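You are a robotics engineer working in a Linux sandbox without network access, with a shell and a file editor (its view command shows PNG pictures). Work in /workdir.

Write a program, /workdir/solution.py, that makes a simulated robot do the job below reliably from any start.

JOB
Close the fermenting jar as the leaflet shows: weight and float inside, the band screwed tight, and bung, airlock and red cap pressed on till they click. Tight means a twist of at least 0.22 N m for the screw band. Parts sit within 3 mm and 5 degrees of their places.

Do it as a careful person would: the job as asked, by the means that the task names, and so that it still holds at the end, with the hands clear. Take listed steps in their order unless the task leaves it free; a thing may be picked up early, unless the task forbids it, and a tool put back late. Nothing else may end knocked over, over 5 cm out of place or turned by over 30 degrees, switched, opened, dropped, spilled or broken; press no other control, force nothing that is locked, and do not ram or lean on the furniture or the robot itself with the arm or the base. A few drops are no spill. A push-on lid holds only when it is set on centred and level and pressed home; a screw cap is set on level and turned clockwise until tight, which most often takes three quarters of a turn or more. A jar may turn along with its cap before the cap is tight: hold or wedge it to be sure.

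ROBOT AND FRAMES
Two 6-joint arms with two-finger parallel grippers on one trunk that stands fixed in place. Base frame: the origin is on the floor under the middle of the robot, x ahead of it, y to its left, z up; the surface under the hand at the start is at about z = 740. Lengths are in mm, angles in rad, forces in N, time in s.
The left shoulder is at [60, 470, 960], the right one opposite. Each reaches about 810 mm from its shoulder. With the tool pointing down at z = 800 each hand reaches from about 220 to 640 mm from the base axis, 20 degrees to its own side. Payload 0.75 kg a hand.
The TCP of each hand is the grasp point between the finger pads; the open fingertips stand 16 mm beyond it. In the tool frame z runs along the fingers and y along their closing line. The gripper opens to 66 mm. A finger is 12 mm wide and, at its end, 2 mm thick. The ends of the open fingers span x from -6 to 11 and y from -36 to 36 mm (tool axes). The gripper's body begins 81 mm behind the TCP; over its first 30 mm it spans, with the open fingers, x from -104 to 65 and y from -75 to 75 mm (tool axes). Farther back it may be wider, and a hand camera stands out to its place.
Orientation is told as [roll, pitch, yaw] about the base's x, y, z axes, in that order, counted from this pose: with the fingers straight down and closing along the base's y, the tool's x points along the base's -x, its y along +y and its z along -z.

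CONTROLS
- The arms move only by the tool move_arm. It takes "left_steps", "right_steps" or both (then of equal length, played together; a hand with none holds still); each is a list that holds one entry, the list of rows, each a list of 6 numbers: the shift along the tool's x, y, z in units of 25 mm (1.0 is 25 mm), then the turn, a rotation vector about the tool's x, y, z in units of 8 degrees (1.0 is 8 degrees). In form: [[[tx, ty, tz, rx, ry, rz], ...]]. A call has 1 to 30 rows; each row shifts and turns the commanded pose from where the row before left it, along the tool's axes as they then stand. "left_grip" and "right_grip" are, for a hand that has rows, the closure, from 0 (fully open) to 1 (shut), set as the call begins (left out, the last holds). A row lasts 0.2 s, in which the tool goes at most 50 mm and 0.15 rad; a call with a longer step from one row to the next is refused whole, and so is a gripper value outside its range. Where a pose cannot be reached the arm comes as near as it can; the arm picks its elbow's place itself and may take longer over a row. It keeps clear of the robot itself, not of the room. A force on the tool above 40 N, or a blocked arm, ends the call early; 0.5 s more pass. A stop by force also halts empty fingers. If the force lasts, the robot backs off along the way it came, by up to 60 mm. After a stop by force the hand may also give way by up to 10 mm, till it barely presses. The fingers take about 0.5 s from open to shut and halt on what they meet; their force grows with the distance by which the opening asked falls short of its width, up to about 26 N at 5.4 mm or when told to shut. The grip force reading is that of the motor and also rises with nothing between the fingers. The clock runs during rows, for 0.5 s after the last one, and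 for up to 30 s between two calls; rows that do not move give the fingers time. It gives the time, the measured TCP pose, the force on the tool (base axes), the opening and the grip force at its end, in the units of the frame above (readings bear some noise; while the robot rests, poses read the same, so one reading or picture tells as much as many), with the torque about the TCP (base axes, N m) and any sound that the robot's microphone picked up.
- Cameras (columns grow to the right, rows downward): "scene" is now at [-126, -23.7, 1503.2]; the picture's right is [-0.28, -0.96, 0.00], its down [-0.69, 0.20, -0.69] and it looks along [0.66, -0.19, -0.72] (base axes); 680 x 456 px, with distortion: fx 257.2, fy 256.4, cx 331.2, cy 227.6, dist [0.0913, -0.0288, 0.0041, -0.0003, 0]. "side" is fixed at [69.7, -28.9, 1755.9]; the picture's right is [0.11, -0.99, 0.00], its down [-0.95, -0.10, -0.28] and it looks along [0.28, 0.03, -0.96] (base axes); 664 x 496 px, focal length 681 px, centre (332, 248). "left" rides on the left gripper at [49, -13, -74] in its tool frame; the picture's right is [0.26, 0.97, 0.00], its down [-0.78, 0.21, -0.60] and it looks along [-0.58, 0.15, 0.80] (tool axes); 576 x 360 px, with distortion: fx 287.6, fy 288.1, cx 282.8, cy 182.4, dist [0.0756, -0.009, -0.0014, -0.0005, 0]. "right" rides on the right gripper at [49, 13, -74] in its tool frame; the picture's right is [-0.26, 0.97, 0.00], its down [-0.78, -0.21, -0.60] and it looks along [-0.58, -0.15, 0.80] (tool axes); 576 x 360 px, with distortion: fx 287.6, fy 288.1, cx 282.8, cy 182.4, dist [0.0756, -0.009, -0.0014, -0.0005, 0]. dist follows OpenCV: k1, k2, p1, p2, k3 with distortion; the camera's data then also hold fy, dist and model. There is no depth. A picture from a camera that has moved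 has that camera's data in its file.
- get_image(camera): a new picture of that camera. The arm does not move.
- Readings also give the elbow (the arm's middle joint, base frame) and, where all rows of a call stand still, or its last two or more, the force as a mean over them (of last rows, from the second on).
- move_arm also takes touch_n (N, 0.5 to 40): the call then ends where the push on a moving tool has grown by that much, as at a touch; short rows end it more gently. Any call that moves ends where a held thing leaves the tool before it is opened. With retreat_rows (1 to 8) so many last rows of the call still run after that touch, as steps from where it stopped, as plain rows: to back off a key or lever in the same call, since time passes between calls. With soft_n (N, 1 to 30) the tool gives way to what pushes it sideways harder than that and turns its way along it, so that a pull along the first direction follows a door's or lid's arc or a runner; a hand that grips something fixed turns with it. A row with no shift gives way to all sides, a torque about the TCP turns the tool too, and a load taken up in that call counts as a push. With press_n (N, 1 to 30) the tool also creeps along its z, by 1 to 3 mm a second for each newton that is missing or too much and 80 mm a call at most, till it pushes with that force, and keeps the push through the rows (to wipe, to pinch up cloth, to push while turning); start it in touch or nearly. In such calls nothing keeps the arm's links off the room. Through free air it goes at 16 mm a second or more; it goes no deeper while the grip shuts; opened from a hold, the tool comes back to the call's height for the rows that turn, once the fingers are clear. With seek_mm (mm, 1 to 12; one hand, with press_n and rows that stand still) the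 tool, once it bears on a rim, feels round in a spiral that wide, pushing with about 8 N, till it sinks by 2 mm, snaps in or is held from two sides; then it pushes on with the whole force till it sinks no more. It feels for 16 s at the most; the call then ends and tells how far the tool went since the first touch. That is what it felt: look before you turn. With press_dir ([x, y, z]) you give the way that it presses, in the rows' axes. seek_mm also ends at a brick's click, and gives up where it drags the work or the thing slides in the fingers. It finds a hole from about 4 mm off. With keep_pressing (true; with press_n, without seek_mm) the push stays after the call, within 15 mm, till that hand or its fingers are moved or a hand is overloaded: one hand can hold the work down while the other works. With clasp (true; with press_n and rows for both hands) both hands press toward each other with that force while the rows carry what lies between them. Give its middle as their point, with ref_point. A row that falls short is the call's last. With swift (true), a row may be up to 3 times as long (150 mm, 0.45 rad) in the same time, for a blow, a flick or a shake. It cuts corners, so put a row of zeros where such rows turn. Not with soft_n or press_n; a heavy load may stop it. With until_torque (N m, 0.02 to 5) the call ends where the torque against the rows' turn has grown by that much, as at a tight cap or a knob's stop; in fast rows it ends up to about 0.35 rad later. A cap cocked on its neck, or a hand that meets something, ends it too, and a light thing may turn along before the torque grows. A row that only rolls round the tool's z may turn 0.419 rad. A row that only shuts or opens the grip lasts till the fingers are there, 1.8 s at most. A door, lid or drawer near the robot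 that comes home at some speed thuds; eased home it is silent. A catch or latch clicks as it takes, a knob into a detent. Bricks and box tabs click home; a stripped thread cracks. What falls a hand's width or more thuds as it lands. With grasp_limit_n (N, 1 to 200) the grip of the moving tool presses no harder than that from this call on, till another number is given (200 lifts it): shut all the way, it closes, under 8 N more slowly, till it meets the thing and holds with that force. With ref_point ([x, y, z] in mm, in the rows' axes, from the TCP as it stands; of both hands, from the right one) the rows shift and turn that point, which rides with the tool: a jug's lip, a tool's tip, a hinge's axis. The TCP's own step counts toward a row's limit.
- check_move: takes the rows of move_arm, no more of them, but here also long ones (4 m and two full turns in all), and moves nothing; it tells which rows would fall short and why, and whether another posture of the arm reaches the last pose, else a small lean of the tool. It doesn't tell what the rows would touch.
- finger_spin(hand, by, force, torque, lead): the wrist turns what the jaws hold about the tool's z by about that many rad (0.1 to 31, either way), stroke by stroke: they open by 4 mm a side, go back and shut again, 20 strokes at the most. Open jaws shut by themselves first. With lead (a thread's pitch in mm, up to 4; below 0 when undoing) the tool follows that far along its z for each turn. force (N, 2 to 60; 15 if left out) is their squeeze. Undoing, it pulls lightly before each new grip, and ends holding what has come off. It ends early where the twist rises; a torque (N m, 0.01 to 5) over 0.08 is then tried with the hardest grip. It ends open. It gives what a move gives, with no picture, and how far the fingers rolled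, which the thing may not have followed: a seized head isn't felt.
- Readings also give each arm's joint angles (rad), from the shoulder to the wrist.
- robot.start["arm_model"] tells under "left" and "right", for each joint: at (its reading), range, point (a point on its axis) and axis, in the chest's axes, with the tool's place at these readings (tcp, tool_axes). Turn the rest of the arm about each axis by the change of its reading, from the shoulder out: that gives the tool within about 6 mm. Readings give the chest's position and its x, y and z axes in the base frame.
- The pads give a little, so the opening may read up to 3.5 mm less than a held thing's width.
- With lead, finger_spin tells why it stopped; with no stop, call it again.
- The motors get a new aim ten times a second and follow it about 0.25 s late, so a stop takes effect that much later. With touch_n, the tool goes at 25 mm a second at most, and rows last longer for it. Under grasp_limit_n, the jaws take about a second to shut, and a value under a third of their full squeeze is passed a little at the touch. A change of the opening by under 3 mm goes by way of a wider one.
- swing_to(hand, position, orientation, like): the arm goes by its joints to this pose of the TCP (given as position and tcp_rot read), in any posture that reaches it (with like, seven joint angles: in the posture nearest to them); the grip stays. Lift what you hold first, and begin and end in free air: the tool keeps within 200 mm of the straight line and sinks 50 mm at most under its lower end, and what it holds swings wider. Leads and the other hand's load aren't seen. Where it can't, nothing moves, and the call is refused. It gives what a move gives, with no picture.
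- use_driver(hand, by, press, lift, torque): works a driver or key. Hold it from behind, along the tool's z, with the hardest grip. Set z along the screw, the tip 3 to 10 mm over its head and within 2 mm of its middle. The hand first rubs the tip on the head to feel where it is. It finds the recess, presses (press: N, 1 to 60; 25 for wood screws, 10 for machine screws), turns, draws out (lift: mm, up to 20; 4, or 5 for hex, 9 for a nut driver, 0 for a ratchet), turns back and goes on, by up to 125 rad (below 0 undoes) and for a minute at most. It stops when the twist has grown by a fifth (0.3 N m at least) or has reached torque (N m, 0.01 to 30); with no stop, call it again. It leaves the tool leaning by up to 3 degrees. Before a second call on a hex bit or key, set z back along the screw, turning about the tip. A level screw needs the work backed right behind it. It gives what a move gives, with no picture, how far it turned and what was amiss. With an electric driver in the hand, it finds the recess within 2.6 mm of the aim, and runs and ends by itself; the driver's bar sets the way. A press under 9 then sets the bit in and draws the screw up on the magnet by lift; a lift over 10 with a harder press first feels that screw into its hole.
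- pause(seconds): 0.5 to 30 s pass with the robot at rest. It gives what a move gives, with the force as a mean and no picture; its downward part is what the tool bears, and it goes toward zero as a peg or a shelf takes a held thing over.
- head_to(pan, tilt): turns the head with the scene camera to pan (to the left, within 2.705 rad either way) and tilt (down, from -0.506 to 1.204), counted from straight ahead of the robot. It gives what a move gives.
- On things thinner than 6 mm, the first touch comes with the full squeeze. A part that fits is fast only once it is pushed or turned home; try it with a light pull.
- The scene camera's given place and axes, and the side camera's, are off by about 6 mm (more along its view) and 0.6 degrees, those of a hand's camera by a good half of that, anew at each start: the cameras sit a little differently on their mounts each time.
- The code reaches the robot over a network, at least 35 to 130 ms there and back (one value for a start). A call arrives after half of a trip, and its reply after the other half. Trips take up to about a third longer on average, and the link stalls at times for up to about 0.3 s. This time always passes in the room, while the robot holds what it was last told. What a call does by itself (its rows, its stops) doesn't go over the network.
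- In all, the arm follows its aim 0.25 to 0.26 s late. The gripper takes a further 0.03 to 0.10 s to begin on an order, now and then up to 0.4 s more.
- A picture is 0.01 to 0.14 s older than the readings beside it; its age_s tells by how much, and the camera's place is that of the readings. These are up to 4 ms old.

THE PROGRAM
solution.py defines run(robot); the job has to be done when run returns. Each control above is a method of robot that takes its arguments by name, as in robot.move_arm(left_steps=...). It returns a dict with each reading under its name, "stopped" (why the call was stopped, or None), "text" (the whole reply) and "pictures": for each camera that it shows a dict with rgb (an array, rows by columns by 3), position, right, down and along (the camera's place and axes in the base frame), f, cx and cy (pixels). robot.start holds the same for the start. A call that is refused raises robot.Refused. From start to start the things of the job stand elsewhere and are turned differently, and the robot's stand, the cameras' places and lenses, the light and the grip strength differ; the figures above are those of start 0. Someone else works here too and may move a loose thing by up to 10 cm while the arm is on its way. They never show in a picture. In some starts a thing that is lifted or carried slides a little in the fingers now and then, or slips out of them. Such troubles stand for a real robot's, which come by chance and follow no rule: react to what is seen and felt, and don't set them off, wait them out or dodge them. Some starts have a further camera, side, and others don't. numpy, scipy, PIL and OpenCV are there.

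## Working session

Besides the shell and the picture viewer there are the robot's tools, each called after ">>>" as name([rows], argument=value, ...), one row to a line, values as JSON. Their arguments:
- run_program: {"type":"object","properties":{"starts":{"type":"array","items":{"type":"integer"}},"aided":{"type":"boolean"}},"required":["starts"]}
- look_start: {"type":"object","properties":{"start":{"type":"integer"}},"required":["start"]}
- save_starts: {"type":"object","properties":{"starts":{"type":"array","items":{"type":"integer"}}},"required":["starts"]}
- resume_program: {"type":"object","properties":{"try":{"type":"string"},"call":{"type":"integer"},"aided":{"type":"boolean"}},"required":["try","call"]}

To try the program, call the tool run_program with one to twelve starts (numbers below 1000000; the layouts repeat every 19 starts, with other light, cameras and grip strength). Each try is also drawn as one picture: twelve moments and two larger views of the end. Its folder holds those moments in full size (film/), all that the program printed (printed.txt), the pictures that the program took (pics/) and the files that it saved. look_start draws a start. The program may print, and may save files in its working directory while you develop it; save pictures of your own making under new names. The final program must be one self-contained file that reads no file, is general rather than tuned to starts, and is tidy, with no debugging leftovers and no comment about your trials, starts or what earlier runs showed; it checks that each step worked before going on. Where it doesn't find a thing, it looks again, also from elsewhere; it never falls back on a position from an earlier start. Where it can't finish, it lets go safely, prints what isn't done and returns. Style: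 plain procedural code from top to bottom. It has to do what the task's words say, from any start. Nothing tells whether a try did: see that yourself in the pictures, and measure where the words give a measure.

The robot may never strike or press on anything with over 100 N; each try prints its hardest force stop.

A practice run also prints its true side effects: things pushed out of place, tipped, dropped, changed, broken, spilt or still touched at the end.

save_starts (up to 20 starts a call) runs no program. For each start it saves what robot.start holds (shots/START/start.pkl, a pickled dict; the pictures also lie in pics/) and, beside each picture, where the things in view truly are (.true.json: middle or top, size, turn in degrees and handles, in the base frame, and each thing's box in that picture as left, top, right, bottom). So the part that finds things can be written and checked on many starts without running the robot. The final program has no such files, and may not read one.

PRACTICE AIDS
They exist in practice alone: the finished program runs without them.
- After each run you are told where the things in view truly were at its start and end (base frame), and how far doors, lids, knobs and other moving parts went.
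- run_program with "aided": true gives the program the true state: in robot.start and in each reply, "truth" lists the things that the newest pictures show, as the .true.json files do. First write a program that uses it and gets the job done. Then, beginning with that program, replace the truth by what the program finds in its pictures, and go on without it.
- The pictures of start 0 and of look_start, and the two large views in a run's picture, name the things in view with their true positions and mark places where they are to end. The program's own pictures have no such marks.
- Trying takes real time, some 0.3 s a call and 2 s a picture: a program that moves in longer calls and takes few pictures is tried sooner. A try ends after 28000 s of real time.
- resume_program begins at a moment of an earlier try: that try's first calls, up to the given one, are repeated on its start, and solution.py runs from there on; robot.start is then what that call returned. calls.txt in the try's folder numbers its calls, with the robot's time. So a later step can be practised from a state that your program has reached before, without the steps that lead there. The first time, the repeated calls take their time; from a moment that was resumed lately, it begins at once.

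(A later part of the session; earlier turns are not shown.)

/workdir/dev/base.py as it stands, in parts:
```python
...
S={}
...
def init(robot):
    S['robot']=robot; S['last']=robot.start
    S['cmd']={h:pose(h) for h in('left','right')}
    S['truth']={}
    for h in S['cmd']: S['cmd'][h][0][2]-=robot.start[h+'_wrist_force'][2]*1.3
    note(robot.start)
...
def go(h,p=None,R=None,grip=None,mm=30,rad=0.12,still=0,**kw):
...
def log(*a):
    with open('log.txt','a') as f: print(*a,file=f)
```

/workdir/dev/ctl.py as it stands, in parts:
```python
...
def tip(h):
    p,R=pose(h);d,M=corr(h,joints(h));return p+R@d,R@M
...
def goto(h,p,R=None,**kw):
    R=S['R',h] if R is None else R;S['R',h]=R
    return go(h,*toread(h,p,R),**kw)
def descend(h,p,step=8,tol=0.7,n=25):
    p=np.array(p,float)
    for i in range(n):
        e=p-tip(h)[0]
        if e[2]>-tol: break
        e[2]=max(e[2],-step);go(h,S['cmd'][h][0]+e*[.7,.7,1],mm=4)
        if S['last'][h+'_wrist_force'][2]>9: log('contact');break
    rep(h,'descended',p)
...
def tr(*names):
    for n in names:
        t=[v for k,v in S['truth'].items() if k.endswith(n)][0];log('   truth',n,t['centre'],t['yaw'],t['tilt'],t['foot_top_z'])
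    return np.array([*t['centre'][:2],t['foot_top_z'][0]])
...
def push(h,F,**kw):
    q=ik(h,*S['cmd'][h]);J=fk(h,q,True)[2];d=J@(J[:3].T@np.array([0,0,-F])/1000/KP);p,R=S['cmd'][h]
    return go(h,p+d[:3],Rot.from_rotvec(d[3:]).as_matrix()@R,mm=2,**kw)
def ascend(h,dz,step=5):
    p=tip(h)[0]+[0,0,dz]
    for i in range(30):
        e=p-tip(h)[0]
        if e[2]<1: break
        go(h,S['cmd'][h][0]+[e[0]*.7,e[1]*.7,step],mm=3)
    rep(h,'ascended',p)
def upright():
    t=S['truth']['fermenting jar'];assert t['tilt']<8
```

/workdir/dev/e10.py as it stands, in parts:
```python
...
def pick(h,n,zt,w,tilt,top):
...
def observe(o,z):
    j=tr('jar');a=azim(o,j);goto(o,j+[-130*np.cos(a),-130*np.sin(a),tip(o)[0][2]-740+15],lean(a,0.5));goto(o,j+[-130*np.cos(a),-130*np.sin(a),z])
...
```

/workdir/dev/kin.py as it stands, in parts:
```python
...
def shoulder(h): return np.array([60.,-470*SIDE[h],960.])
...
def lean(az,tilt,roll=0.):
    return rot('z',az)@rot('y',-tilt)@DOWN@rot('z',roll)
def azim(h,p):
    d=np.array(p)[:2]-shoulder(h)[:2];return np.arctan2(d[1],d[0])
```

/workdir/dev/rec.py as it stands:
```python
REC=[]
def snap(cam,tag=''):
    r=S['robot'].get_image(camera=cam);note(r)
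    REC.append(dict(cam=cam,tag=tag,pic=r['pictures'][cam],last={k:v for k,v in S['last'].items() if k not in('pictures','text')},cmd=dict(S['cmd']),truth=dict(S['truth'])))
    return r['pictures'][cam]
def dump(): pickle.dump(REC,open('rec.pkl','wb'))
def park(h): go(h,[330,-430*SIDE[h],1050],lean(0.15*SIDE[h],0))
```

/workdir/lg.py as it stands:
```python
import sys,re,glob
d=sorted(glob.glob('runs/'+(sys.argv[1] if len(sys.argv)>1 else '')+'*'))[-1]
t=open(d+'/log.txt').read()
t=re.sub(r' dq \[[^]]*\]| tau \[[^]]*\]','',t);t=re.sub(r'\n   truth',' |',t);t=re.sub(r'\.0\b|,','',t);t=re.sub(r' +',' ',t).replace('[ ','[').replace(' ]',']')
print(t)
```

```bash
cd /workdir && python3 lg.py | sed -E 's/^(low|pull) (\[[^]]*\]) \[[^]]*\]/\1 \2/' | cut -c1-230 | head -70
```

```text
 truth bung [324 109 888] 44 0 [876 900]
descended tip [-0.4 -0. -3.3] lag [0.8 1.6 3.9] F [2.6 4.1 3.5] w 13.2 0.1
low [323.9 108.9 901.] [1.76 3.62 3.84] ([876 900] 0) ([869 887] 0) ([740 875] 0)
low [324.1 109.4 901.1] [1.31 2.09 5.25] ([876 900] 0) ([869 887] 0) ([740 875] 0)
 >>> snap ['heard: snap']
low [324.3 109.8 900.] [1.78 4.49 7.46] ([875 899] 0) ([869 887] 0) ([740 875] 0)
low [324.8 110.8 899.9] [4.78 10.42 10.5] ([875 900] 1) ([869 888] 1) ([740 876] 1)
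low [324.8 110.8 899.9] [4.41 9.7 11.84] ([875 900] 1) ([869 888] 1) ([740 876] 1)
low [324.6 110.4 899.8] [3.79 9.18 12.87] ([875 899] 0) ([869 887] 0) ([740 876] 0)
low [324.5 110.3 899.7] [3.36 8.5 13.74] ([875 899] 0) ([869 887] 0) ([740 875] 0)
low [324.6 110.5 899.7] [3.33 7.31 15.2] ([875 899] 0) ([869 887] 0) ([740 875] 0)
low [324.2 109.7 899.5] [3.26 6.44 15.97] ([875 899] 0) ([869 887] 0) ([740 875] 0)
low [324.4 110.2 899.6] [2.2 4.98 17.42] ([875 899] 0) ([869 887] 0) ([740 875] 0)
low [324.8 110.9 899.9] [2.25 5.23 18.38] ([875 899] 1) ([869 887] 0) ([740 876] 0)
low [324.9 111. 899.9] [2.32 4.57 19.62] ([875 900] 1) ([869 887] 0) ([740 876] 0)
ascended tip [-0.3 -0.6 -0.9] lag [-0.8 0.3 1.2] F [-8.2 -17.8 -2.2] w 13.2 0
descended tip [0.5 0.2 0.3] lag [0.1 1.5 -0.5] F [3.1 8.3 2.7] w 36.2 0
pull [324.6 109.2 891.1] [-1.66 -3.41 -0.49] ([875 899] 0) ([869 887] 0) ([740 875] 0)
pull [324.5 108.8 891.2] [-2.38 -6.68 -3.33] ([875 899] 0) ([869 887] 0) ([740 875] 0)
pull [323.8 107.8 891.7] [-2.92 -5.44 -3.7] ([875 899] 0) ([869 887] 0) ([740 875] 0)
pull [322.9 105.6 891.2] [-8.49 -18.66 -7.01] ([875 899] 0) ([869 887] 0) ([740 875] 0)
pull [323.5 107.1 893.3] [-9.46 -20.58 -7.51] ([877 901] 0) ([871 889] 0) ([742 877] 0)
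pull [324.2 109. 894.5] [-9.35 -21.1 -7.53] ([879 903] 0) ([872 890] 0) ([743 879] 0)
pull [324.3 108.9 896.7] [-9.18 -20.6 -7.68] ([880 905] 0) ([874 892] 0) ([745 880] 0)
pull [324.5 109.6 899.1] [-8.78 -19.3 -7.58] ([883 907] 0) ([877 895] 0) ([748 883] 0)
low [324.6 109.6 898.9] [-4.27 -8.58 -4.33] ([883 907] 0) ([877 895] 0) ([748 883] 0)
low [325.2 110.5 898.8] [1.52 3.92 -1.52] ([882 906] 0) ([876 894] 0) ([747 882] 0)
low [325.2 110.2 895.2] [1.68 4.1 -1.63] ([879 903] 0) ([873 891] 0) ([744 879] 0)
low [324.8 109.1 891.3] [2.4 7.12 -1.61] ([875 899] 0) ([869 887] 0) ([740 875] 0)
low [325.1 109.6 891.3] [1.66 5.02 -2.09] ([875 899] 0) ([869 887] 0) ([740 875] 0)
low [325.6 110.6 891.3] [7.15 16.54 4.67] ([875 899] 0) ([869 887] 0) ([740 875] 0)
low [325.5 110.5 891.3] [6.03 15.31 5.09] ([875 899] 0) ([869 887] 0) ([740 875] 0)
low [325.4 110.3 891.2] [6.17 15.49 6.25] ([875 899] 0) ([869 887] 0) ([740 875] 0)
low [325.6 110.1 891.3] [5.83 14.72 6.78] ([875 899] 0) ([869 887] 0) ([740 875] 0)
low [325.5 110.1 891.3] [6.39 14.97 7.13] ([875 899] 0) ([869 887] 0) ([740 875] 0)
low [325.5 110.1 891.3] [5.92 13.82 8.12] ([875 899] 0) ([869 887] 0) ([740 875] 0)
low [325.5 110.1 891.3] [6.11 14.26 8.41] ([875 899] 0) ([869 887] 0) ([740 875] 0)
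low [325.5 110.1 891.3] [5.98 13.67 8.49] ([875 899] 0) ([869 887] 0) ([740 875] 0)
low [325.5 110.2 891.2] [5.53 12.11 9.66] ([875 899] 0) ([869 887] 0) ([740 875] 0)
low [325.5 110.2 891.2] [5.75 12.47 10.39] ([875 899] 0) ([869 887] 0) ([740 875] 0)
low [325.5 110.1 891.2] [5.86 12.82 11.1] ([875 899] 0) ([869 887] 0) ([740 875] 0)
low [325.3 110.2 891.2] [6.02 13.34 11.94] ([875 899] 0) ([869 887] 0) ([740 875] 0)
pull [325.2 110.2 891.2] [4.61 9.59 8.94] ([875 899] 0) ([869 887] 0) ([740 875] 0)
pull [325. 109.6 891.] [6.83 15.36 8.55] ([875 899] 0) ([869 887] 0) ([740 875] 0)
pull [324.7 108.6 891.5] [3.3 6.84 5.97] ([875 900] 0) ([869 888] 1) ([740 876] 1)
pull [324.3 107.5 891.5] [2.39 4.57 4.68] ([875 900] 1) ([869 888] 1) ([740 876] 1)
pull [323.6 106.2 891.7] [-2.8 -6.56 2.22] ([876 900] 1) ([869 889] 1) ([740 877] 1)
pull [323.5 106.2 891.7] [-5.99 -14.04 -0.19] ([876 900] 1) ([869 888] 1) ([740 877] 1)
pull [323.7 106.5 891.6] [-5.95 -14.82 -1.3] ([876 900] 1) ([869 888] 1) ([740 877] 1)
pull [324. 107.1 891.5] [-7.1 -15.92 -2.26] ([875 900] 1) ([869 888] 1) ([740 876] 1)
pull [323.9 107.2 891.5] [-7.09 -16.32 -3.62] ([875 900] 1) ([869 888] 1) ([740 876] 1)
pull [324. 107.3 891.2] [-7.61 -17.78 -4.47] ([875 900] 1) ([869 888] 1) ([740 876] 1)
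pull [324.2 107.7 891.3] [-8.25 -18.92 -5.9] ([875 899] 0) ([869 887] 0) ([740 875] 0)
pull [324.3 107.9 891.] [-6.11 -14.25 -5.54] ([875 899] 0) ([869 887] 0) ([740 875] 0)
pull [324.2 107.7 891.7] [-8.78 -21.11 -7.27] ([876 900] 0) ([870 888] 0) ([741 876] 0)
pull [324.5 108.8 893.3] [-9.26 -21.22 -7.48] ([878 902] 0) ([872 890] 0) ([743 878] 0)
pull [324.6 109. 895.6] [-9.22 -20.9 -7.79] ([880 904] 0) ([873 892] 0) ([744 880] 0)
pull [324.8 109.1 897.1] [-8.53 -20.42 -7.71] ([881 905] 0) ([875 893] 0) ([746 881] 0)
pull [324.7 109.5 898.5] [-8.69 -20.1 -8.32] ([883 907] 0) ([876 895] 0) ([747 883] 0)
low [324.8 109.7 898.5] [-1.1 -2.17 -3.53] ([882 907] 0) ([876 894] 0) ([747 882] 0)
low [325. 110.2 898.3] [-1.45 -3.21 -2.94] ([882 906] 0) ([876 894] 0) ([747 882] 0)
low [325. 110.6 896.7] [1.74 3.47 -1.39] ([881 905] 0) ([875 893] 0) ([746 881] 0)
low [324.8 110. 892.4] [2.55 5.86 -2.05] ([877 901] 0) ([870 888] 0) ([741 876] 0)
low [325.2 110.4 891.3] [6.72 16.09 2.72] ([875 899] 0) ([869 887] 0) ([740 875] 0)
low [325.4 110.6 891.2] [7.08 17.22 3.95] ([875 899] 0) ([869 887] 0) ([740 875] 0)
low [325.2 110.4 891.2] [7.13 16.08 5.06] ([875 899] 0) ([869 887] 0) ([740 875] 0)
low [325.2 110.2 891.2] [6.54 15.03 5.72] ([875 899] 0) ([869 887] 0) ([740 875] 0)
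low [325. 110. 890.8] [6.7 15.19 6.37] ([875 899] 0) ([869 887] 0) ([740 875] 0)
low [325. 110. 890.8] [5.95 14.13 6.9] ([875 899] 0) ([869 887] 0) ([740 875] 0)
low [325.2 110.3 890.8] [5.15 12.67 8.33] ([875 899] 0) ([869 887] 0) ([740 875] 0)
```

```bash
cd /workdir
cat > dev/e11.py <<'E'
def st(h,o,t):
    snap(o,t);T=S['truth'];r=S['last']
    log(t,tip(h)[0].round(1),r.get(h+'_mean force'),*[(T[n]['centre'][:2],T[n]['foot_top_z'],T[n]['tilt']) for n in('airlock','rubber bung')],T['fermenting jar']['tilt']);upright()
def step(h,xy,dz): return go(h,S['cmd'][h][0]+(xy-tip(h)[0])*[.5,.5,0]+[0,0,dz],mm=1,still=2)
def run(robot):
  try:
    init(robot);h,o='left','right';S['R',h]=tip(h)[1];xy=tip(h)[0]
    descend(h,[*xy[:2],953],step=3);go(h,grip=1-46/66,still=3);st(h,o,'open');ascend(h,17);go(h,grip=1-26/66,still=3);p=tr('airlock');descend(h,p+[0,0,80],step=3);st(h,o,'top');xy=tip(h)[0]
    for i in range(20):
        r=step(h,xy,-0.7);st(h,o,'low')
        if 'heard' in r or r[h+'_wrist_force'][2]>10: break
    ascend(h,5);go(h,grip=1-36/66,still=3);descend(h,p+[0,0,68],step=3);st(h,o,'around');y=tip(h)[1][:,1]
    for i in range(16):
        r=go(h,S['cmd'][h][0]+y,mm=0.5,still=2);st(h,o,'side')
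        if 'heard' in r: break
    go(h,S['cmd'][h][0]-y*i,grip=1-46/66,still=2);st(h,o,'back');ascend(h,10);p=tr('airlock');descend(h,p+[0,0,66],step=3);go(h,grip=1.,still=3);st(h,o,'grip');xy=tip(h)[0]
    for up in(3,5,7,9):
        ascend(h,up+1,step=2);st(h,o,'pulled')
        for i in range(25):
            r=step(h,xy,-1.5)
            if r[h+'_wrist_force'][2]>8 or 'heard' in r: break
        st(h,o,'pressed')
  finally:
    dump()
E
cat dev/base.py dev/kin.py dev/rec.py dev/ctl.py dev/e11.py > solution.py
```

```text
(no output)
```

>>> resume_program(try="016_start0", call=468, aided=true)

```text
start 0: the program ran to its end; ended at 588 s after 162 calls; force stops 0; side effects: fj lock is still touched; picture: runs/020_start0/film.png
truly, at the start (base frame, mm): fermenting jar middle [335.0, 107.0, 807.0], turned -3.0 degrees; pickling weight middle [290.0, -25.0, 771.0], turned -90.0 degrees; airlock lid middle [370.0, -25.0, 767.0], turned -90.0 degrees; airlock float middle [285.0, -85.0, 779.0], turned -90.0 degrees; screw band middle [365.0, -110.0, 767.0], turned -90.0 degrees; rubber bung middle [288.0, -264.0, 752.0], turned 42.0 degrees; airlock middle [438.0, 141.0, 778.0], turned -114.0 degrees; airlock cap middle [290.0, -198.0, 764.0], turned -90.0 degrees; airlock parts board middle [330.0, -110.0, 749.0], turned -90.0 degrees; fermenting jar leaflet middle [638.0, 130.0, 873.0], turned -93.0 degrees
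truly, at the end (base frame, mm): fermenting jar middle [323.0, 108.0, 807.0], turned 146.0 degrees; pickling weight middle [321.0, 105.0, 852.0], turned 60.0 degrees; airlock lid middle [324.0, 108.0, 878.0], turned 54.0 degrees; airlock float middle [285.0, -85.0, 779.0], turned -90.0 degrees; screw band middle [323.0, 108.0, 871.0], turned -24.0 degrees; rubber bung middle [323.0, 107.0, 887.0], turned 63.0 degrees; airlock middle [323.0, 108.0, 925.0], turned -129.0 degrees; airlock cap middle [290.0, -198.0, 764.0], turned -90.0 degrees; airlock parts board middle [330.0, -110.0, 749.0], turned -90.0 degrees; fermenting jar leaflet middle [638.0, 130.0, 873.0], turned -93.0 degrees
```

```bash
cd /workdir && python3 lg.py | cut -c1-230 | head -70
```

```text
descended tip [-0.7 -0.4 0.4] lag [-2.4 -1. 9.] F [-0.1 -1.6 4.7] w 30.8 25.9
open [323.5 108. 952.6] [0.41 -1.17 4.18] ([324 108] [889 965] 0) ([324 108] [875 899] 0) 0
ascended tip [0.2 0. -0.9] lag [-3. 0.9 -0.7] F [-4.5 4 -4.3] w 45.6 0 | airlock [324 108 927] -127 0 [889 965]
descended tip [0.6 -0.6 -0.2] lag [-2. -0.5 4.8] F [3.7 -4.4 2.7] w 25.6 0.1
top [324.6 107.4 968.8] None ([324 108] [889 965] 0) ([324 108] [875 899] 0) 0
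low [324.4 107.5 967.7] [3.5 -5.21 3.26] ([324 108] [889 965] 0) ([324 108] [875 899] 0) 0
low [324.6 107.3 967.5] [1.47 -2.18 2.68] ([324 108] [889 965] 0) ([324 108] [875 899] 0) 0
low [324.4 107.8 967.] [2.93 -4.51 3.25] ([324 108] [889 965] 0) ([324 108] [875 899] 0) 0
low [325.1 108.2 966.8] [1.72 -2.87 2.95] ([324 108] [889 965] 0) ([324 108] [875 899] 0) 0
low [325.4 107.8 966.7] [1.32 -1.97 2.86] ([324 108] [889 965] 0) ([324 108] [875 899] 0) 0
low [325.4 107.8 966.5] [1.11 -1.13 2.65] ([324 108] [889 965] 0) ([324 108] [875 899] 0) 0
low [325.6 107.3 965.8] [2.5 -2.69 4.28] ([324 108] [888 964] 0) ([324 108] [875 899] 0) 0
low [325.5 107.4 965.6] [2.85 -2.74 4.33] ([324 108] [888 964] 0) ([324 108] [875 899] 0) 0
 >>> snap ['heard: snap']
low [325.4 107.3 964.7] [3.56 -3.67 5.35] ([324 108] [887 963] 0) ([324 108] [875 899] 0) 0
 >>> pop ['heard: pop']
ascended tip [-1.2 0.6 0.1] lag [-1.7 1.6 2.1] F [-4.6 5.4 -3.2] w 25.6 0.1
descended tip [0.1 -0.5 0.6] lag [-0.5 -0.1 7.5] F [2 -1.7 4.1] w 35.6 0
around [324.1 107.5 957.6] None ([324 108] [887 963] 0) ([324 108] [875 899] 0) 0
side [323.9 107.7 957.1] [-0.08 0.12 2.79] ([324 108] [887 963] 0) ([324 108] [875 899] 0) 0
side [324.8 108.4 957.] [-0.08 -0.68 3.38] ([324 108] [887 963] 0) ([324 108] [875 899] 0) 0
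side [325.4 108.8 956.7] [-0.67 0.27 1.46] ([324 108] [887 963] 0) ([324 108] [875 899] 0) 0
side [325.8 109.4 956.5] [-0.34 0.23 1.98] ([324 108] [887 963] 0) ([324 108] [875 899] 0) 0
side [326.5 109.7 956.4] [-0.69 -0.16 2.25] ([324 109] [887 963] 1) ([324 108] [875 899] 1) 0
side [327. 110.2 956.2] [-0.6 -0.26 2.14] ([324 109] [887 964] 1) ([324 108] [875 899] 1) 0
side [328.1 111.5 956.1] [2 -3.18 3.62] ([325 109] [887 964] 2) ([324 108] [875 900] 2) 0
side [328.4 111.9 955.9] [-0.46 -0.03 0.84] ([325 110] [887 965] 3) ([324 108] [875 900] 3) 0
side [329.5 112.4 955.6] [-0.49 0.25 1.06] ([326 109] [888 966] 3) ([324 109] [876 902] 3) 0
side [329.9 112.9 955.5] [-0.44 0.01 1.49] ([327 110] [887 966] 4) ([324 109] [876 902] 4) 0
side [330.6 113.3 955.4] [-0.15 -0.23 1.73] ([327 110] [887 967] 5) ([324 109] [875 902] 5) 0
side [331.5 114.4 955.3] [0.16 -0.85 1.83] ([328 110] [887 967] 6) ([324 109] [875 903] 6) 0
side [332.2 114.7 955.5] [0.31 -1.08 1.71] ([329 110] [887 967] 7) ([324 109] [875 903] 7) 0
side [333. 115.3 955.2] [0.37 -0.86 1.9] ([329 110] [886 968] 7) ([325 109] [875 903] 7) 0
side [334. 116.2 954.9] [1.29 -1.7 2.13] ([330 111] [886 968] 8) ([325 109] [875 904] 8) 0
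side [334.5 116.7 954.8] [0.54 -1.32 2.51] ([330 111] [886 968] 9) ([325 109] [875 904] 9) 0
back [323.5 108.3 954.1] [3.03 -4.12 3.13] ([323 108] [889 965] 0) ([323 108] [876 900] 0) 0
ascended tip [0.2 0.1 -0.] lag [-2.8 1.6 -1.] F [-3.6 4.8 -4.1] w 45.6 0.1 | airlock [323 108 927] -129 0 [889 965]
descended tip [-0.3 0.2 -0.3] lag [-1.3 0.3 4.] F [3.2 -5 2.6] w 45.6 0.1
grip [322.7 108.1 953.4] [4.51 -5.77 3.24] ([323 108] [888 964] 1) ([323 108] [876 900] 1) 0
ascended tip [-0.7 0.8 0.1] lag [-2.8 2. -1.2] F [-2.3 3.3 -5.9] w 30.6 26.1
pulled [322. 108.9 957.4] None ([322 109] [892 968] 1) ([323 109] [880 904] 1) 0
pressed [323.3 107.5 952.2] [5.46 -6.33 9.51] ([323 107] [887 963] 1) ([324 108] [875 899] 1) 0
ascended tip [-0. -0.1 1.] lag [-2.7 2.2 3.5] F [-4.8 8.4 -3.1] w 30.6 26.2
pulled [323.3 107.4 959.2] None ([323 107] [894 970] 1) ([324 108] [882 906] 1) 0
pressed [323. 107.8 952.3] [4.37 -4.6 7.14] ([323 107] [887 963] 1) ([323 108] [875 899] 0) 0
ascended tip [-0.6 -0.1 0.9] lag [-3. 2.4 2.] F [-5.3 6.4 -3.3] w 30.6 25.5
pulled [322.4 107.6 961.1] None ([322 107] [896 972] 1) ([323 108] [884 908] 1) 0
pressed [323.5 107.2 952.4] [4.24 -5.18 10.33] ([323 107] [887 963] 0) ([323 107] [875 899] 0) 0
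ascended tip [-0.5 -0. -0.3] lag [-3.3 2.6 3.4] F [-5.6 8 -3.2] w 30.6 26.2
pulled [323. 107.2 962.] None ([323 107] [897 973] 0) ([323 107] [884 909] 0) 0
pressed [323.2 107.8 952.4] [5.79 -6.38 9.72] ([323 108] [887 963] 0) ([323 107] [875 899] 0) 0
```

```bash
cd /workdir && tail -1 runs/020_start0/calls.txt; cat > dev/e11.py <<'E'
def st(h,o,t):
    snap(o,t);T=S['truth'];r=S['last']
    log(t,tip(h)[0].round(1),r.get(h+'_mean force'),*[(T[n]['centre'][:2],T[n]['foot_top_z'],T[n]['tilt']) for n in('airlock','rubber bung')],T['fermenting jar']['tilt'],T['fermenting jar']['foot_top_z']);upright()
def step(h,xy,dz): return go(h,S['cmd'][h][0]+(xy-tip(h)[0])*[.5,.5,0]+[0,0,dz],mm=1,still=2)
def run(robot):
  try:
    init(robot);h,o='left','right';S['R',h]=tip(h)[1];xy=tip(h)[0];st(h,o,'start');log(S['truth']['rubber bung'],S['truth']['airlock'],S['truth']['screw band'])
    ascend(h,30,step=3);st(h,o,'out');descend(h,xy+[0,0,16],step=3);st(h,o,'above');descend(h,xy+[0,0,4],step=3);st(h,o,'in')
    for i in range(20):
        r=step(h,xy,-0.8);st(h,o,'low')
        if 'heard' in r or r[h+'_wrist_force'][2]>10: break
    go(h,grip=1-46/66,still=3);st(h,o,'open');ascend(h,20);st(h,o,'up')
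  finally:
    dump()
E
cat dev/base.py dev/kin.py dev/rec.py dev/ctl.py dev/e11.py > solution.py
```

```text
630 588.2 s get_image
```

>>> resume_program(try="020_start0", call=630, aided=true)

```text
start 0: the program ran to its end; ended at 631 s after 58 calls; force stops 0; side effects: none; picture: runs/021_start0/film.png
truly, at the start (base frame, mm): fermenting jar middle [335.0, 107.0, 807.0], turned -3.0 degrees; pickling weight middle [290.0, -25.0, 771.0], turned -90.0 degrees; airlock lid middle [370.0, -25.0, 767.0], turned -90.0 degrees; airlock float middle [285.0, -85.0, 779.0], turned -90.0 degrees; screw band middle [365.0, -110.0, 767.0], turned -90.0 degrees; rubber bung middle [288.0, -264.0, 752.0], turned 42.0 degrees; airlock middle [438.0, 141.0, 778.0], turned -114.0 degrees; airlock cap middle [290.0, -198.0, 764.0], turned -90.0 degrees; airlock parts board middle [330.0, -110.0, 749.0], turned -90.0 degrees; fermenting jar leaflet middle [638.0, 130.0, 873.0], turned -93.0 degrees
truly, at the end (base frame, mm): fermenting jar middle [323.0, 108.0, 807.0], turned 146.0 degrees; pickling weight middle [321.0, 105.0, 852.0], turned 60.0 degrees; airlock lid middle [324.0, 108.0, 878.0], turned 54.0 degrees; airlock float middle [285.0, -85.0, 779.0], turned -90.0 degrees; screw band middle [323.0, 108.0, 871.0], turned -24.0 degrees; rubber bung middle [324.0, 107.0, 887.0], turned 62.0 degrees; airlock middle [324.0, 107.0, 925.0], turned -129.0 degrees; airlock cap middle [290.0, -198.0, 764.0], turned -90.0 degrees; airlock parts board middle [330.0, -110.0, 749.0], turned -90.0 degrees; fermenting jar leaflet middle [638.0, 130.0, 873.0], turned -93.0 degrees
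```

```bash
cd /workdir && python3 lg.py | cut -c1-830 | head -70
```

```text
start [323.1 108.1 952.4] None ([323 108] [887 963] 0) ([323 107] [875 899] 0) 0 [740 875]
{'name': 'rubber bung' 'centre': [323 107 887] 'size': [24 24 24] 'yaw': 63 'tilt': 0 'foot_top_z': [875 899]} {'name': 'airlock' 'centre': [323 108 925] 'size': [32 32 76] 'yaw': -129 'tilt': 0 'foot_top_z': [887 963]} {'name': 'screw band' 'centre': [323 108 871] 'size': [64 64 18] 'yaw': -24 'tilt': 0 'foot_top_z': [862 880]}
ascended tip [-0.1 -0. -0.4] lag [-3.5 0.6 -0.6] F [-1 -0.1 -5.4] w 30.6 26.1
out [323. 108.1 982.] None ([323 108] [916 993] 1) ([322 109] [904 929] 1) 0 [740 875]
descended tip [-0.2 0.2 0.4] lag [-2.6 -1. 5.9] F [6 -7.7 1.8] w 30.6 26.2
above [322.9 108.3 968.7] None ([323 108] [903 980] 0) ([323 108] [891 915] 0) 0 [740 875]
descended tip [0.4 0.2 -0.5] lag [-0.8 0.9 11.1] F [0.7 -1.2 3.6] w 30.6 25.9
in [323.5 108.3 955.9] None ([323 108] [890 967] 1) ([324 108] [878 903] 1) 0 [740 875]
low [323.3 108.4 955.5] [1.41 -1.23 4.04] ([323 108] [890 966] 1) ([324 108] [878 902] 1) 0 [740 875]
low [322.8 108.7 955.] [1.27 -1.36 3.99] ([323 108] [889 966] 1) ([323 108] [877 902] 1) 0 [740 875]
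low [323.1 108. 953.8] [-0.31 1.54 3.62] ([323 108] [888 965] 1) ([323 107] [876 900] 1) 0 [740 875]
low [323.1 108. 953.6] [-0.1 1.61 4.74] ([323 108] [888 964] 1) ([323 107] [876 900] 1) 0 [740 875]
low [323.3 107.8 953.5] [0.83 -0.92 6.93] ([323 107] [888 964] 1) ([324 107] [876 900] 1) 0 [740 875]
low [323.5 107.7 952.2] [2.09 -1.94 7.78] ([323 107] [887 963] 0) ([324 107] [875 899] 0) 0 [740 875]
low [323.6 107.7 952.2] [2.1 -1.91 8.49] ([323 107] [887 963] 0) ([324 107] [875 899] 0) 0 [740 875]
low [324. 107.3 952.2] [4.07 -4.26 10.64] ([324 107] [887 963] 0) ([324 107] [875 899] 0) 0 [740 875]
open [322.4 107.8 950.2] [1.17 -1.44 4.99] ([324 107] [887 963] 0) ([324 107] [875 899] 0) 0 [740 875]
ascended tip [0.7 -0.3 4.] lag [-3.8 0. 0.9] F [-1.9 3.2 -4.7] w 45.6 0
up [323.1 107.5 974.2] None ([324 107] [887 963] 0) ([324 107] [875 899] 0) 0 [740 875]
```

```bash
cd /workdir && tail -1 runs/021_start0/calls.txt; cat > dev/e11.py <<'E'
def st(h,o,t):
    snap(o,t);T=S['truth'];r=S['last']
    log(t,tip(h)[0].round(1),r.get(h+'_mean force'),*[(T[n]['centre'][:2],T[n]['foot_top_z'],T[n]['tilt']) for n in('airlock','rubber bung')],T['airlock lid']['foot_top_z'],T['fermenting jar']['foot_top_z']);upright()
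def step(h,xy,dz): return go(h,S['cmd'][h][0]+(xy-tip(h)[0])*[.5,.5,0]+[0,0,dz],mm=1,still=2)
def run(robot):
  try:
    init(robot);h,o='left','right';S['R',h]=tip(h)[1];xy=tip(h)[0];st(h,o,'start')
    p=tr('airlock');descend(h,p+[0,0,64],step=3);go(h,grip=1.,still=3);ascend(h,4,step=2);st(h,o,'pulled');descend(h,p+[0,0,65],step=2);go(h,grip=1-46/66,still=3);ascend(h,20);st(h,o,'up')
    j=tr('jar');a=azim(h,j);goto(h,j+[-130*np.cos(a),-130*np.sin(a),250],lean(a,0.5));goto(h,j+[-130*np.cos(a),-130*np.sin(a),180])
    h,o=o,h;a=azim(h,j);u=np.array([np.cos(a),np.sin(a),0]);p=tr('bung')
    goto(h,p-60*u+[0,0,30],lean(a,1.0),grip=1-44/66);goto(h,p+[0,0,28],mm=5);descend(h,p+[0,0,18],step=3);go(h,grip=1.,still=3);st(h,o,'grip');xy=tip(h)[0]
    for k in range(2):
        for i in range(20):
            r=step(h,xy,-1.5);st(h,o,'low')
            if 'heard' in r or r[h+'_wrist_force'][2]>14: break
        ascend(h,5,step=2);st(h,o,'pulled')
  finally:
    dump()
E
cat dev/base.py dev/kin.py dev/rec.py dev/ctl.py dev/e11.py > solution.py
```

```text
688 631.2 s get_image
```

>>> resume_program(try="021_start0", call=688, aided=true)

```text
start 0: the program ran to its end; ended at 742 s after 141 calls; force stops 0; side effects: fj bung is still touched; picture: runs/022_start0/film.png
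truly, at the start (base frame, mm): fermenting jar middle [335.0, 107.0, 807.0], turned -3.0 degrees; pickling weight middle [290.0, -25.0, 771.0], turned -90.0 degrees; airlock lid middle [370.0, -25.0, 767.0], turned -90.0 degrees; airlock float middle [285.0, -85.0, 779.0], turned -90.0 degrees; screw band middle [365.0, -110.0, 767.0], turned -90.0 degrees; rubber bung middle [288.0, -264.0, 752.0], turned 42.0 degrees; airlock middle [438.0, 141.0, 778.0], turned -114.0 degrees; airlock cap middle [290.0, -198.0, 764.0], turned -90.0 degrees; airlock parts board middle [330.0, -110.0, 749.0], turned -90.0 degrees; fermenting jar leaflet middle [638.0, 130.0, 873.0], turned -93.0 degrees
truly, at the end (base frame, mm): fermenting jar middle [322.0, 108.0, 821.0], turned 146.0 degrees; pickling weight middle [320.0, 107.0, 866.0], turned 60.0 degrees; airlock lid middle [323.0, 111.0, 892.0], turned 54.0 degrees; airlock float middle [285.0, -85.0, 779.0], turned -90.0 degrees; screw band middle [323.0, 111.0, 885.0], turned -24.0 degrees; rubber bung middle [324.0, 112.0, 901.0], turned 45.0 degrees; airlock middle [325.0, 114.0, 939.0], turned -147.0 degrees; airlock cap middle [290.0, -198.0, 764.0], turned -90.0 degrees; airlock parts board middle [330.0, -110.0, 749.0], turned -90.0 degrees; fermenting jar leaflet middle [638.0, 130.0, 873.0], turned -93.0 degrees
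```

```bash
cd /workdir && python3 lg.py | cut -c1-230 | head -70
```

```text
start [323. 107.7 974.1] None ([324 107] [887 963] 0) ([324 107] [875 899] 0) [869 887] [740 875] | airlock [324 107 925] -129 0 [887 963]
descended tip [0.6 -0.2 -0.1] lag [2.7 -1.6 6.6] F [-0.2 -2 3.6] w 45.6 0.1
ascended tip [-0.3 0.3 0.2] lag [0.9 0.7 -0.5] F [-4.1 7.7 -3.8] w 30.4 26.2
pulled [324. 107.3 953.8] None ([323 108] [891 968] 0) ([323 108] [879 903] 0) [869 887] [740 875]
descended tip [0.7 -0.4 0.5] lag [2.3 -0.1 4.7] F [0.7 -1.1 4] w 30.4 25.9
ascended tip [-0.1 -0.2 0.4] lag [1.1 0.6 -5.1] F [-2.3 2.3 -5.7] w 45.6 0
up [324.5 106.3 972.6] None ([323 108] [889 965] 0) ([323 108] [876 900] 0) [869 887] [740 875] | jar [323 108 807] 146 0 [740 875] | bung [323 108 888] 62 0 [876 900]
descended tip [-0.7 0.5 0.2] lag [0.6 -2.6 1.4] F [-3.3 -10 3.1] w 43.8 0.1
grip [324. 108.7 895.2] [-3.13 -8.63 2.7] ([325 114] [888 967] 5) ([323 111] [876 902] 5) [869 888] [740 876]
low [324.1 108.9 895.3] [-2.86 -7.45 3.81] ([325 114] [888 967] 5) ([324 112] [876 902] 5) [869 888] [740 876]
low [324. 109.4 894.6] [-3.52 -9.01 4.33] ([326 115] [887 966] 4) ([324 112] [876 902] 4) [869 889] [740 877]
low [324.2 109.9 894.6] [-2.67 -6.39 5.02] ([326 115] [888 966] 4) ([324 113] [876 902] 4) [869 889] [740 877]
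low [324.7 110.5 894.6] [-2.05 -4.74 5.34] ([326 115] [888 966] 4) ([324 113] [876 902] 4) [869 889] [740 877]
low [324.6 110.6 894.5] [0.93 1.48 5.43] ([326 116] [888 966] 4) ([324 113] [876 902] 4) [869 889] [740 877]
 >>> snap ['heard: snap']
low [324.4 109.9 893.7] [1.06 1.93 5.76] ([325 114] [887 965] 2) ([325 113] [876 901] 2) [869 889] [740 877]
ascended tip [0. -0.2 0.2] lag [-5.3 -6. -38.4] F [1.8 2.6 -15.2] w 21.2 25.5
pulled [324.4 109.7 898.9] None ([325 115] [892 971] 4) ([324 113] [880 906] 4) [873 895] [744 884]
low [324.7 110. 900.] [1.31 4.46 -14.13] ([325 115] [893 972] 3) ([325 113] [882 907] 3) [874 896] [745 885]
low [325.2 110.5 901.4] [5.21 12.4 -12.38] ([326 115] [895 973] 3) ([325 113] [883 909] 3) [876 898] [747 886]
low [325.3 110.7 902.6] [6.87 16.29 -11.88] ([326 116] [896 974] 3) ([325 114] [884 910] 3) [877 898] [748 887]
low [325.3 109.6 901.4] [6.67 15.82 -11.19] ([326 115] [895 973] 3) ([325 113] [883 909] 3) [876 897] [747 886]
low [325. 108.7 900.5] [6.82 15.67 -11.53] ([326 114] [894 972] 3) ([325 112] [882 908] 3) [875 896] [746 885]
low [325.6 108.8 901.4] [6.45 13.86 -10.1] ([326 114] [895 973] 3) ([325 112] [883 908] 3) [876 897] [747 885]
low [325. 107.8 899.9] [6.69 13.84 -10.07] ([325 113] [894 972] 3) ([325 111] [882 907] 3) [875 896] [746 884]
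low [324.5 108.4 900.6] [4.35 8.02 -8.85] ([325 113] [894 972] 2) ([324 112] [883 908] 2) [876 896] [746 885]
low [324.7 108.9 901.5] [3.45 6.68 -7.57] ([324 114] [895 973] 2) ([324 112] [883 908] 2) [876 897] [747 885]
low [324.9 109.2 902.] [4.93 9.68 -6.75] ([324 114] [896 973] 2) ([324 113] [884 909] 2) [877 897] [748 886]
low [323.6 108.7 900.6] [4.39 8.21 -6.97] ([323 114] [895 972] 2) ([323 112] [883 908] 2) [876 896] [747 884]
low [323.9 108.7 900.9] [3.73 7.34 -6.28] ([323 114] [895 972] 2) ([323 112] [883 908] 2) [876 896] [747 885]
low [324.1 108.7 901.3] [3.82 7.02 -4.96] ([323 114] [895 973] 2) ([323 113] [883 908] 2) [877 897] [748 885]
low [324.4 108.8 901.6] [2.89 5.04 -4.46] ([323 114] [896 973] 2) ([323 113] [884 909] 2) [877 897] [748 885]
low [324.4 108.7 901.5] [2.01 3.56 -3.81] ([323 114] [896 973] 2) ([323 113] [884 909] 2) [877 897] [748 885]
low [323.6 109.7 901.8] [1.79 2.93 -2.95] ([323 114] [896 973] 1) ([322 114] [884 909] 1) [877 897] [748 885]
low [323.8 109.1 901.1] [1.85 3.44 -2.42] ([323 114] [895 972] 1) ([322 113] [883 908] 1) [877 896] [747 884]
low [323.8 108.7 900.6] [1.63 2.92 -2.31] ([323 114] [895 972] 1) ([322 113] [883 907] 1) [876 896] [747 884]
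low [323.8 108.6 900.1] [1.44 2.67 -2.16] ([323 113] [894 971] 1) ([322 113] [882 907] 1) [875 895] [746 883]
low [323.5 108.7 899.6] [1.22 1.71 -1.3] ([323 113] [894 971] 1) ([323 112] [882 906] 1) [875 894] [746 883]
ascended tip [0.2 0.6 2.] lag [-5.5 -5.1 -36.8] F [3.7 6.1 -15.2] w 21.2 26.1
pulled [323.7 109.2 906.5] None ([325 114] [900 978] 3) ([324 112] [888 914] 3) [881 903] [751 891]
```

```bash
cd /workdir
cat > dev/e11.py <<'E'
def st(h,o,t):
    snap(o,t);T=S['truth'];r=S['last']
    log(t,tip(h)[0].round(1),r.get(h+'_mean force'),r[h+'_grip_width'],*[(T[n]['centre'][:2],T[n]['foot_top_z'],T[n]['tilt']) for n in('airlock','rubber bung')],T['fermenting jar']['tilt'],T['fermenting jar']['foot_top_z']);upright()
def step(h,xy,dz): return go(h,S['cmd'][h][0]+(xy-tip(h)[0])*[.5,.5,0]+[0,0,dz],mm=1,still=2)
def run(robot):
  try:
    init(robot);h,o='left','right';S['R',h]=tip(h)[1];xy=tip(h)[0]
    descend(h,[*xy[:2],953],step=3);go(h,grip=1-46/66,still=3);st(h,o,'open');p=tr('airlock');descend(h,p+[0,0,40],step=4);go(h,grip=1.,still=7,grasp_limit_n=9);st(h,o,'regrip');xy=tip(h)[0]
    for i in range(20):
        r=push(h,0.7,still=2);st(h,o,'low')
        if 'heard' in r or r[h+'_wrist_force'][2]>10: break
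    go(h,grip=1-46/66,still=3);st(h,o,'open');ascend(h,36);go(h,grip=1-36/66,still=3);descend(h,p+[0,0,68],step=3);st(h,o,'around');y=tip(h)[1][:,1]
    for i in range(16):
        r=go(h,S['cmd'][h][0]+y*.7,mm=0.35,still=2);st(h,o,'side')
        if 'heard' in r: break
  finally:
    dump()
E
cat dev/base.py dev/kin.py dev/rec.py dev/ctl.py dev/e11.py > solution.py
```

```text
(no output)
```

>>> resume_program(try="016_start0", call=468, aided=true)

```text
start 0: the program ran to its end; ended at 505 s after 69 calls; force stops 0; side effects: fj lock is still touched; picture: runs/023_start0/film.png
truly, at the start (base frame, mm): fermenting jar middle [335.0, 107.0, 807.0], turned -3.0 degrees; pickling weight middle [290.0, -25.0, 771.0], turned -90.0 degrees; airlock lid middle [370.0, -25.0, 767.0], turned -90.0 degrees; airlock float middle [285.0, -85.0, 779.0], turned -90.0 degrees; screw band middle [365.0, -110.0, 767.0], turned -90.0 degrees; rubber bung middle [288.0, -264.0, 752.0], turned 42.0 degrees; airlock middle [438.0, 141.0, 778.0], turned -114.0 degrees; airlock cap middle [290.0, -198.0, 764.0], turned -90.0 degrees; airlock parts board middle [330.0, -110.0, 749.0], turned -90.0 degrees; fermenting jar leaflet middle [638.0, 130.0, 873.0], turned -93.0 degrees
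truly, at the end (base frame, mm): fermenting jar middle [324.0, 109.0, 808.0], turned 146.0 degrees; pickling weight middle [322.0, 106.0, 852.0], turned 60.0 degrees; airlock lid middle [325.0, 109.0, 878.0], turned 54.0 degrees; airlock float middle [285.0, -85.0, 779.0], turned -90.0 degrees; screw band middle [325.0, 109.0, 871.0], turned -25.0 degrees; rubber bung middle [325.0, 109.0, 887.0], turned 65.0 degrees; airlock middle [325.0, 110.0, 926.0], turned -127.0 degrees; airlock cap middle [290.0, -198.0, 764.0], turned -90.0 degrees; airlock parts board middle [330.0, -110.0, 749.0], turned -90.0 degrees; fermenting jar leaflet middle [638.0, 130.0, 873.0], turned -93.0 degrees
```

```bash
cd /workdir && python3 lg.py | cut -c1-230 | head -70
```

```text
descended tip [-0.7 -0.4 0.4] lag [-2.5 -1. 9.] F [-0.1 -1.6 4.7] w 30.8 25.9
open [323.5 108. 952.6] [0.41 -1.17 4.17] 45.6 ([324 108] [889 965] 0) ([324 108] [875 899] 0) 0 [740 875] | airlock [324 108 927] -127 0 [889 965]
descended tip [0.4 -0.4 0.2] lag [-0.8 -1.2 8.8] F [0.5 -1.1 4.9] w 45.6 0.2
regrip [323.8 108.4 926.9] [-0.19 0.47 3] 31.2 ([323 108] [888 964] 0) ([324 108] [875 899] 0) 0 [740 875]
low [323.8 108.4 926.8] [1.6 -2.1 4.36] 31.2 ([323 108] [888 964] 0) ([324 108] [875 899] 0) 0 [740 875]
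 >>> snap ['heard: snap']
low [324. 108.7 926.1] [-0.58 0.92 2.11] 31.2 ([324 108] [887 963] 0) ([324 108] [875 899] 0) 0 [740 875]
open [323.9 108.9 925.6] [-0.14 0.85 1.63] 46 ([324 108] [887 963] 0) ([324 108] [875 899] 0) 0 [740 875]
ascended tip [0.6 -0.5 1.4] lag [-2.4 0.8 -5.8] F [0.3 -1.3 -5.5] w 46 0
descended tip [0.4 0. 0.3] lag [-0.9 -1. 0.2] F [7.3 -9.1 1.2] w 36 0.1
around [324.4 108. 957.3] None 36 ([324 108] [887 963] 0) ([324 108] [875 899] 0) 0 [740 875]
side [324.3 108.1 957.3] [5.53 -6.58 1.12] 36 ([324 108] [887 963] 0) ([324 108] [875 899] 0) 0 [740 875]
side [324.1 108.3 956.9] [6.48 -8.98 2.17] 36 ([324 108] [887 963] 0) ([324 108] [875 899] 0) 0 [740 875]
side [324.1 108.4 957.] [3.57 -5.11 -0.18] 36 ([324 108] [887 963] 0) ([324 108] [875 899] 0) 0 [740 875]
side [324.8 109.2 956.8] [5.39 -7.59 0.22] 36 ([324 108] [887 963] 0) ([324 108] [875 899] 0) 0 [740 875]
side [324.8 109.3 956.9] [4.71 -6.96 0.21] 36 ([324 108] [887 963] 0) ([324 108] [875 899] 0) 0 [740 875]
side [325.6 110.2 957.1] [6.16 -8.16 1.46] 36 ([324 108] [887 963] 0) ([324 108] [875 899] 0) 0 [740 875]
side [325.6 110.2 957.1] [2.92 -4.98 -0.51] 36 ([324 108] [887 963] 0) ([324 108] [875 899] 0) 0 [740 875]
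side [325.6 110.3 957.2] [2.59 -4.56 -0.81] 36 ([324 108] [887 963] 0) ([324 108] [875 899] 0) 0 [740 875]
side [325.6 110.4 957.2] [5.93 -8.94 2.12] 36.2 ([324 108] [887 963] 0) ([324 108] [875 899] 0) 0 [740 875]
side [325.6 110.5 957.3] [2.99 -5.42 -0.02] 36.2 ([324 108] [887 963] 0) ([324 108] [875 899] 0) 0 [740 875]
side [325.7 110.7 957.3] [4.35 -7.59 0.62] 36.2 ([324 109] [887 963] 0) ([324 108] [875 899] 0) 0 [740 875]
side [326. 111.1 957.1] [2.12 -4.8 -0.11] 36.2 ([324 109] [887 964] 0) ([324 109] [875 899] 0) 0 [740 875]
side [326.2 111.2 957.2] [1.73 -4.47 -0.34] 36.2 ([324 109] [887 964] 0) ([324 109] [875 899] 0) 0 [740 875]
side [326.4 111.4 957.3] [1.59 -3.84 -0.05] 36.2 ([324 109] [887 964] 0) ([324 109] [875 899] 0) 0 [740 875]
side [326.9 111.6 957.5] [1.38 -3.76 -0.82] 36.2 ([325 109] [887 964] 1) ([324 109] [875 899] 0) 0 [740 875]
side [327.5 112. 957.6] [3.09 -6.15 0.78] 36.2 ([325 110] [887 964] 1) ([325 109] [875 900] 1) 1 [740 876]
```

```bash
cd /workdir
tail -1 runs/023_start0/calls.txt; cat >> dev/ctl.py <<'E'
def nod(h,dz,**kw):
    p,R=S['cmd'][h];d=p-shoulder(h);ax=np.cross(d,[0,0,1.]);M=Rot.from_rotvec(ax*dz/(ax@ax)).as_matrix()
    return go(h,shoulder(h)+M@d,M@R,**kw)
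E
sed -n '/^def pick/,/^    assert/p;/^def observe/,/^    j=tr/p' dev/e10.py > dev/e12.py; cat >> dev/e12.py <<'E'
def st(h,o,t,n):
    snap(o,t);T=S['truth'];r=S['last']
    log(t,tip(h)[0].round(1),r.get(h+'_mean force'),r[h+'_grip_width'],*[(T[n]['centre'][:2],T[n]['foot_top_z'],T[n]['tilt']) for n in('airlock '+n,'airlock')],T['fermenting jar']['tilt']);upright()
def place(h,o,n,ref,zt,depth,tilt,w):
    snap(o);j=tr(ref);j[2]=0;p=tip(h)[0];entry=963;z=entry+zt+30
    goto(h,[*p[:2],z]);goto(h,j+[0,0,z],lean(azim(h,j),tilt));aim=j.copy()
    for g in (12,7,3):
        descend(h,aim+[0,0,entry+zt+g],step=4);snap(o,n+' obs');snap(h,n+' own');b=tr(n);aim[:2]=(tip(h)[0]+j-b)[:2]
        assert np.linalg.norm((j-b)[:2])<10
    for d in np.arange(0,depth+1,2 if n=='cap' else 6):
        descend(h,aim+[0,0,entry+zt-d],step=2);st(h,o,'low',n)
        if S['last'][h+'_wrist_force'][2]>5.5 or tr(n)[2]<(958 if n=='cap' else 0): break
    go(h,grip=1-w/66,still=3);st(h,o,'open',n);nod(h,25,mm=10);st(h,o,'done',n)
def run(robot):
  try:
    init(robot);go('left',S['cmd']['left'][0]-tip('left')[1][:,1]*9,grip=0.1,still=2);ascend('left',25);snap('scene');observe('left',200)
    h='right';o='left';t=0.65
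    pick(h,'float',33,40,t,41);place(h,'left','float','airlock',33,28,t,32)
    pick(h,'cap',5,54,t,12);place(h,'left','cap','airlock',5,10,t,50)
    p=tr('cap');go(h,grip=0.93,still=4);u=unit(p-shoulder(h))*[1,1,0];descend(h,p+u*4+[0,0,18],step=2)
    for i in range(20):
        r=nod(h,-1,mm=1,still=2);st(h,o,'press','cap')
        if r[h+'_wrist_force'][2]>9: break
    nod(h,25,mm=25);st(h,o,'done','cap');snap(h,'done');tr('float')
  finally:
    dump()
def unit(v): return v/np.linalg.norm(v)
E
cat dev/base.py dev/kin.py dev/rec.py dev/ctl.py dev/e12.py > solution.py
```

```text
537 504.6 s get_image
```

>>> resume_program(try="023_start0", call=537, aided=true)

```text
start 0: the program ran to its end; ended at 630 s after 169 calls; force stops 0; side effects: none; picture: runs/024_start0/film.png
truly, at the start (base frame, mm): fermenting jar middle [335.0, 107.0, 807.0], turned -3.0 degrees; pickling weight middle [290.0, -25.0, 771.0], turned -90.0 degrees; airlock lid middle [370.0, -25.0, 767.0], turned -90.0 degrees; airlock float middle [285.0, -85.0, 779.0], turned -90.0 degrees; screw band middle [365.0, -110.0, 767.0], turned -90.0 degrees; rubber bung middle [288.0, -264.0, 752.0], turned 42.0 degrees; airlock middle [438.0, 141.0, 778.0], turned -114.0 degrees; airlock cap middle [290.0, -198.0, 764.0], turned -90.0 degrees; airlock parts board middle [330.0, -110.0, 749.0], turned -90.0 degrees; fermenting jar leaflet middle [638.0, 130.0, 873.0], turned -93.0 degrees
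truly, at the end (base frame, mm): fermenting jar middle [323.0, 108.0, 807.0], turned 146.0 degrees; pickling weight middle [322.0, 108.0, 852.0], turned 60.0 degrees; airlock lid middle [323.0, 108.0, 878.0], turned 54.0 degrees; airlock float middle [526.0, 81.0, 752.0], turned 178.0 degrees; screw band middle [323.0, 108.0, 871.0], turned -25.0 degrees; rubber bung middle [310.0, 281.0, 752.0], turned 87.0 degrees; airlock middle [272.0, 282.0, 757.0], turned -94.0 degrees; airlock cap middle [377.0, 336.0, 746.0], turned 19.0 degrees; airlock parts board middle [330.0, -110.0, 749.0], turned -90.0 degrees; fermenting jar leaflet middle [638.0, 130.0, 873.0], turned -93.0 degrees
```

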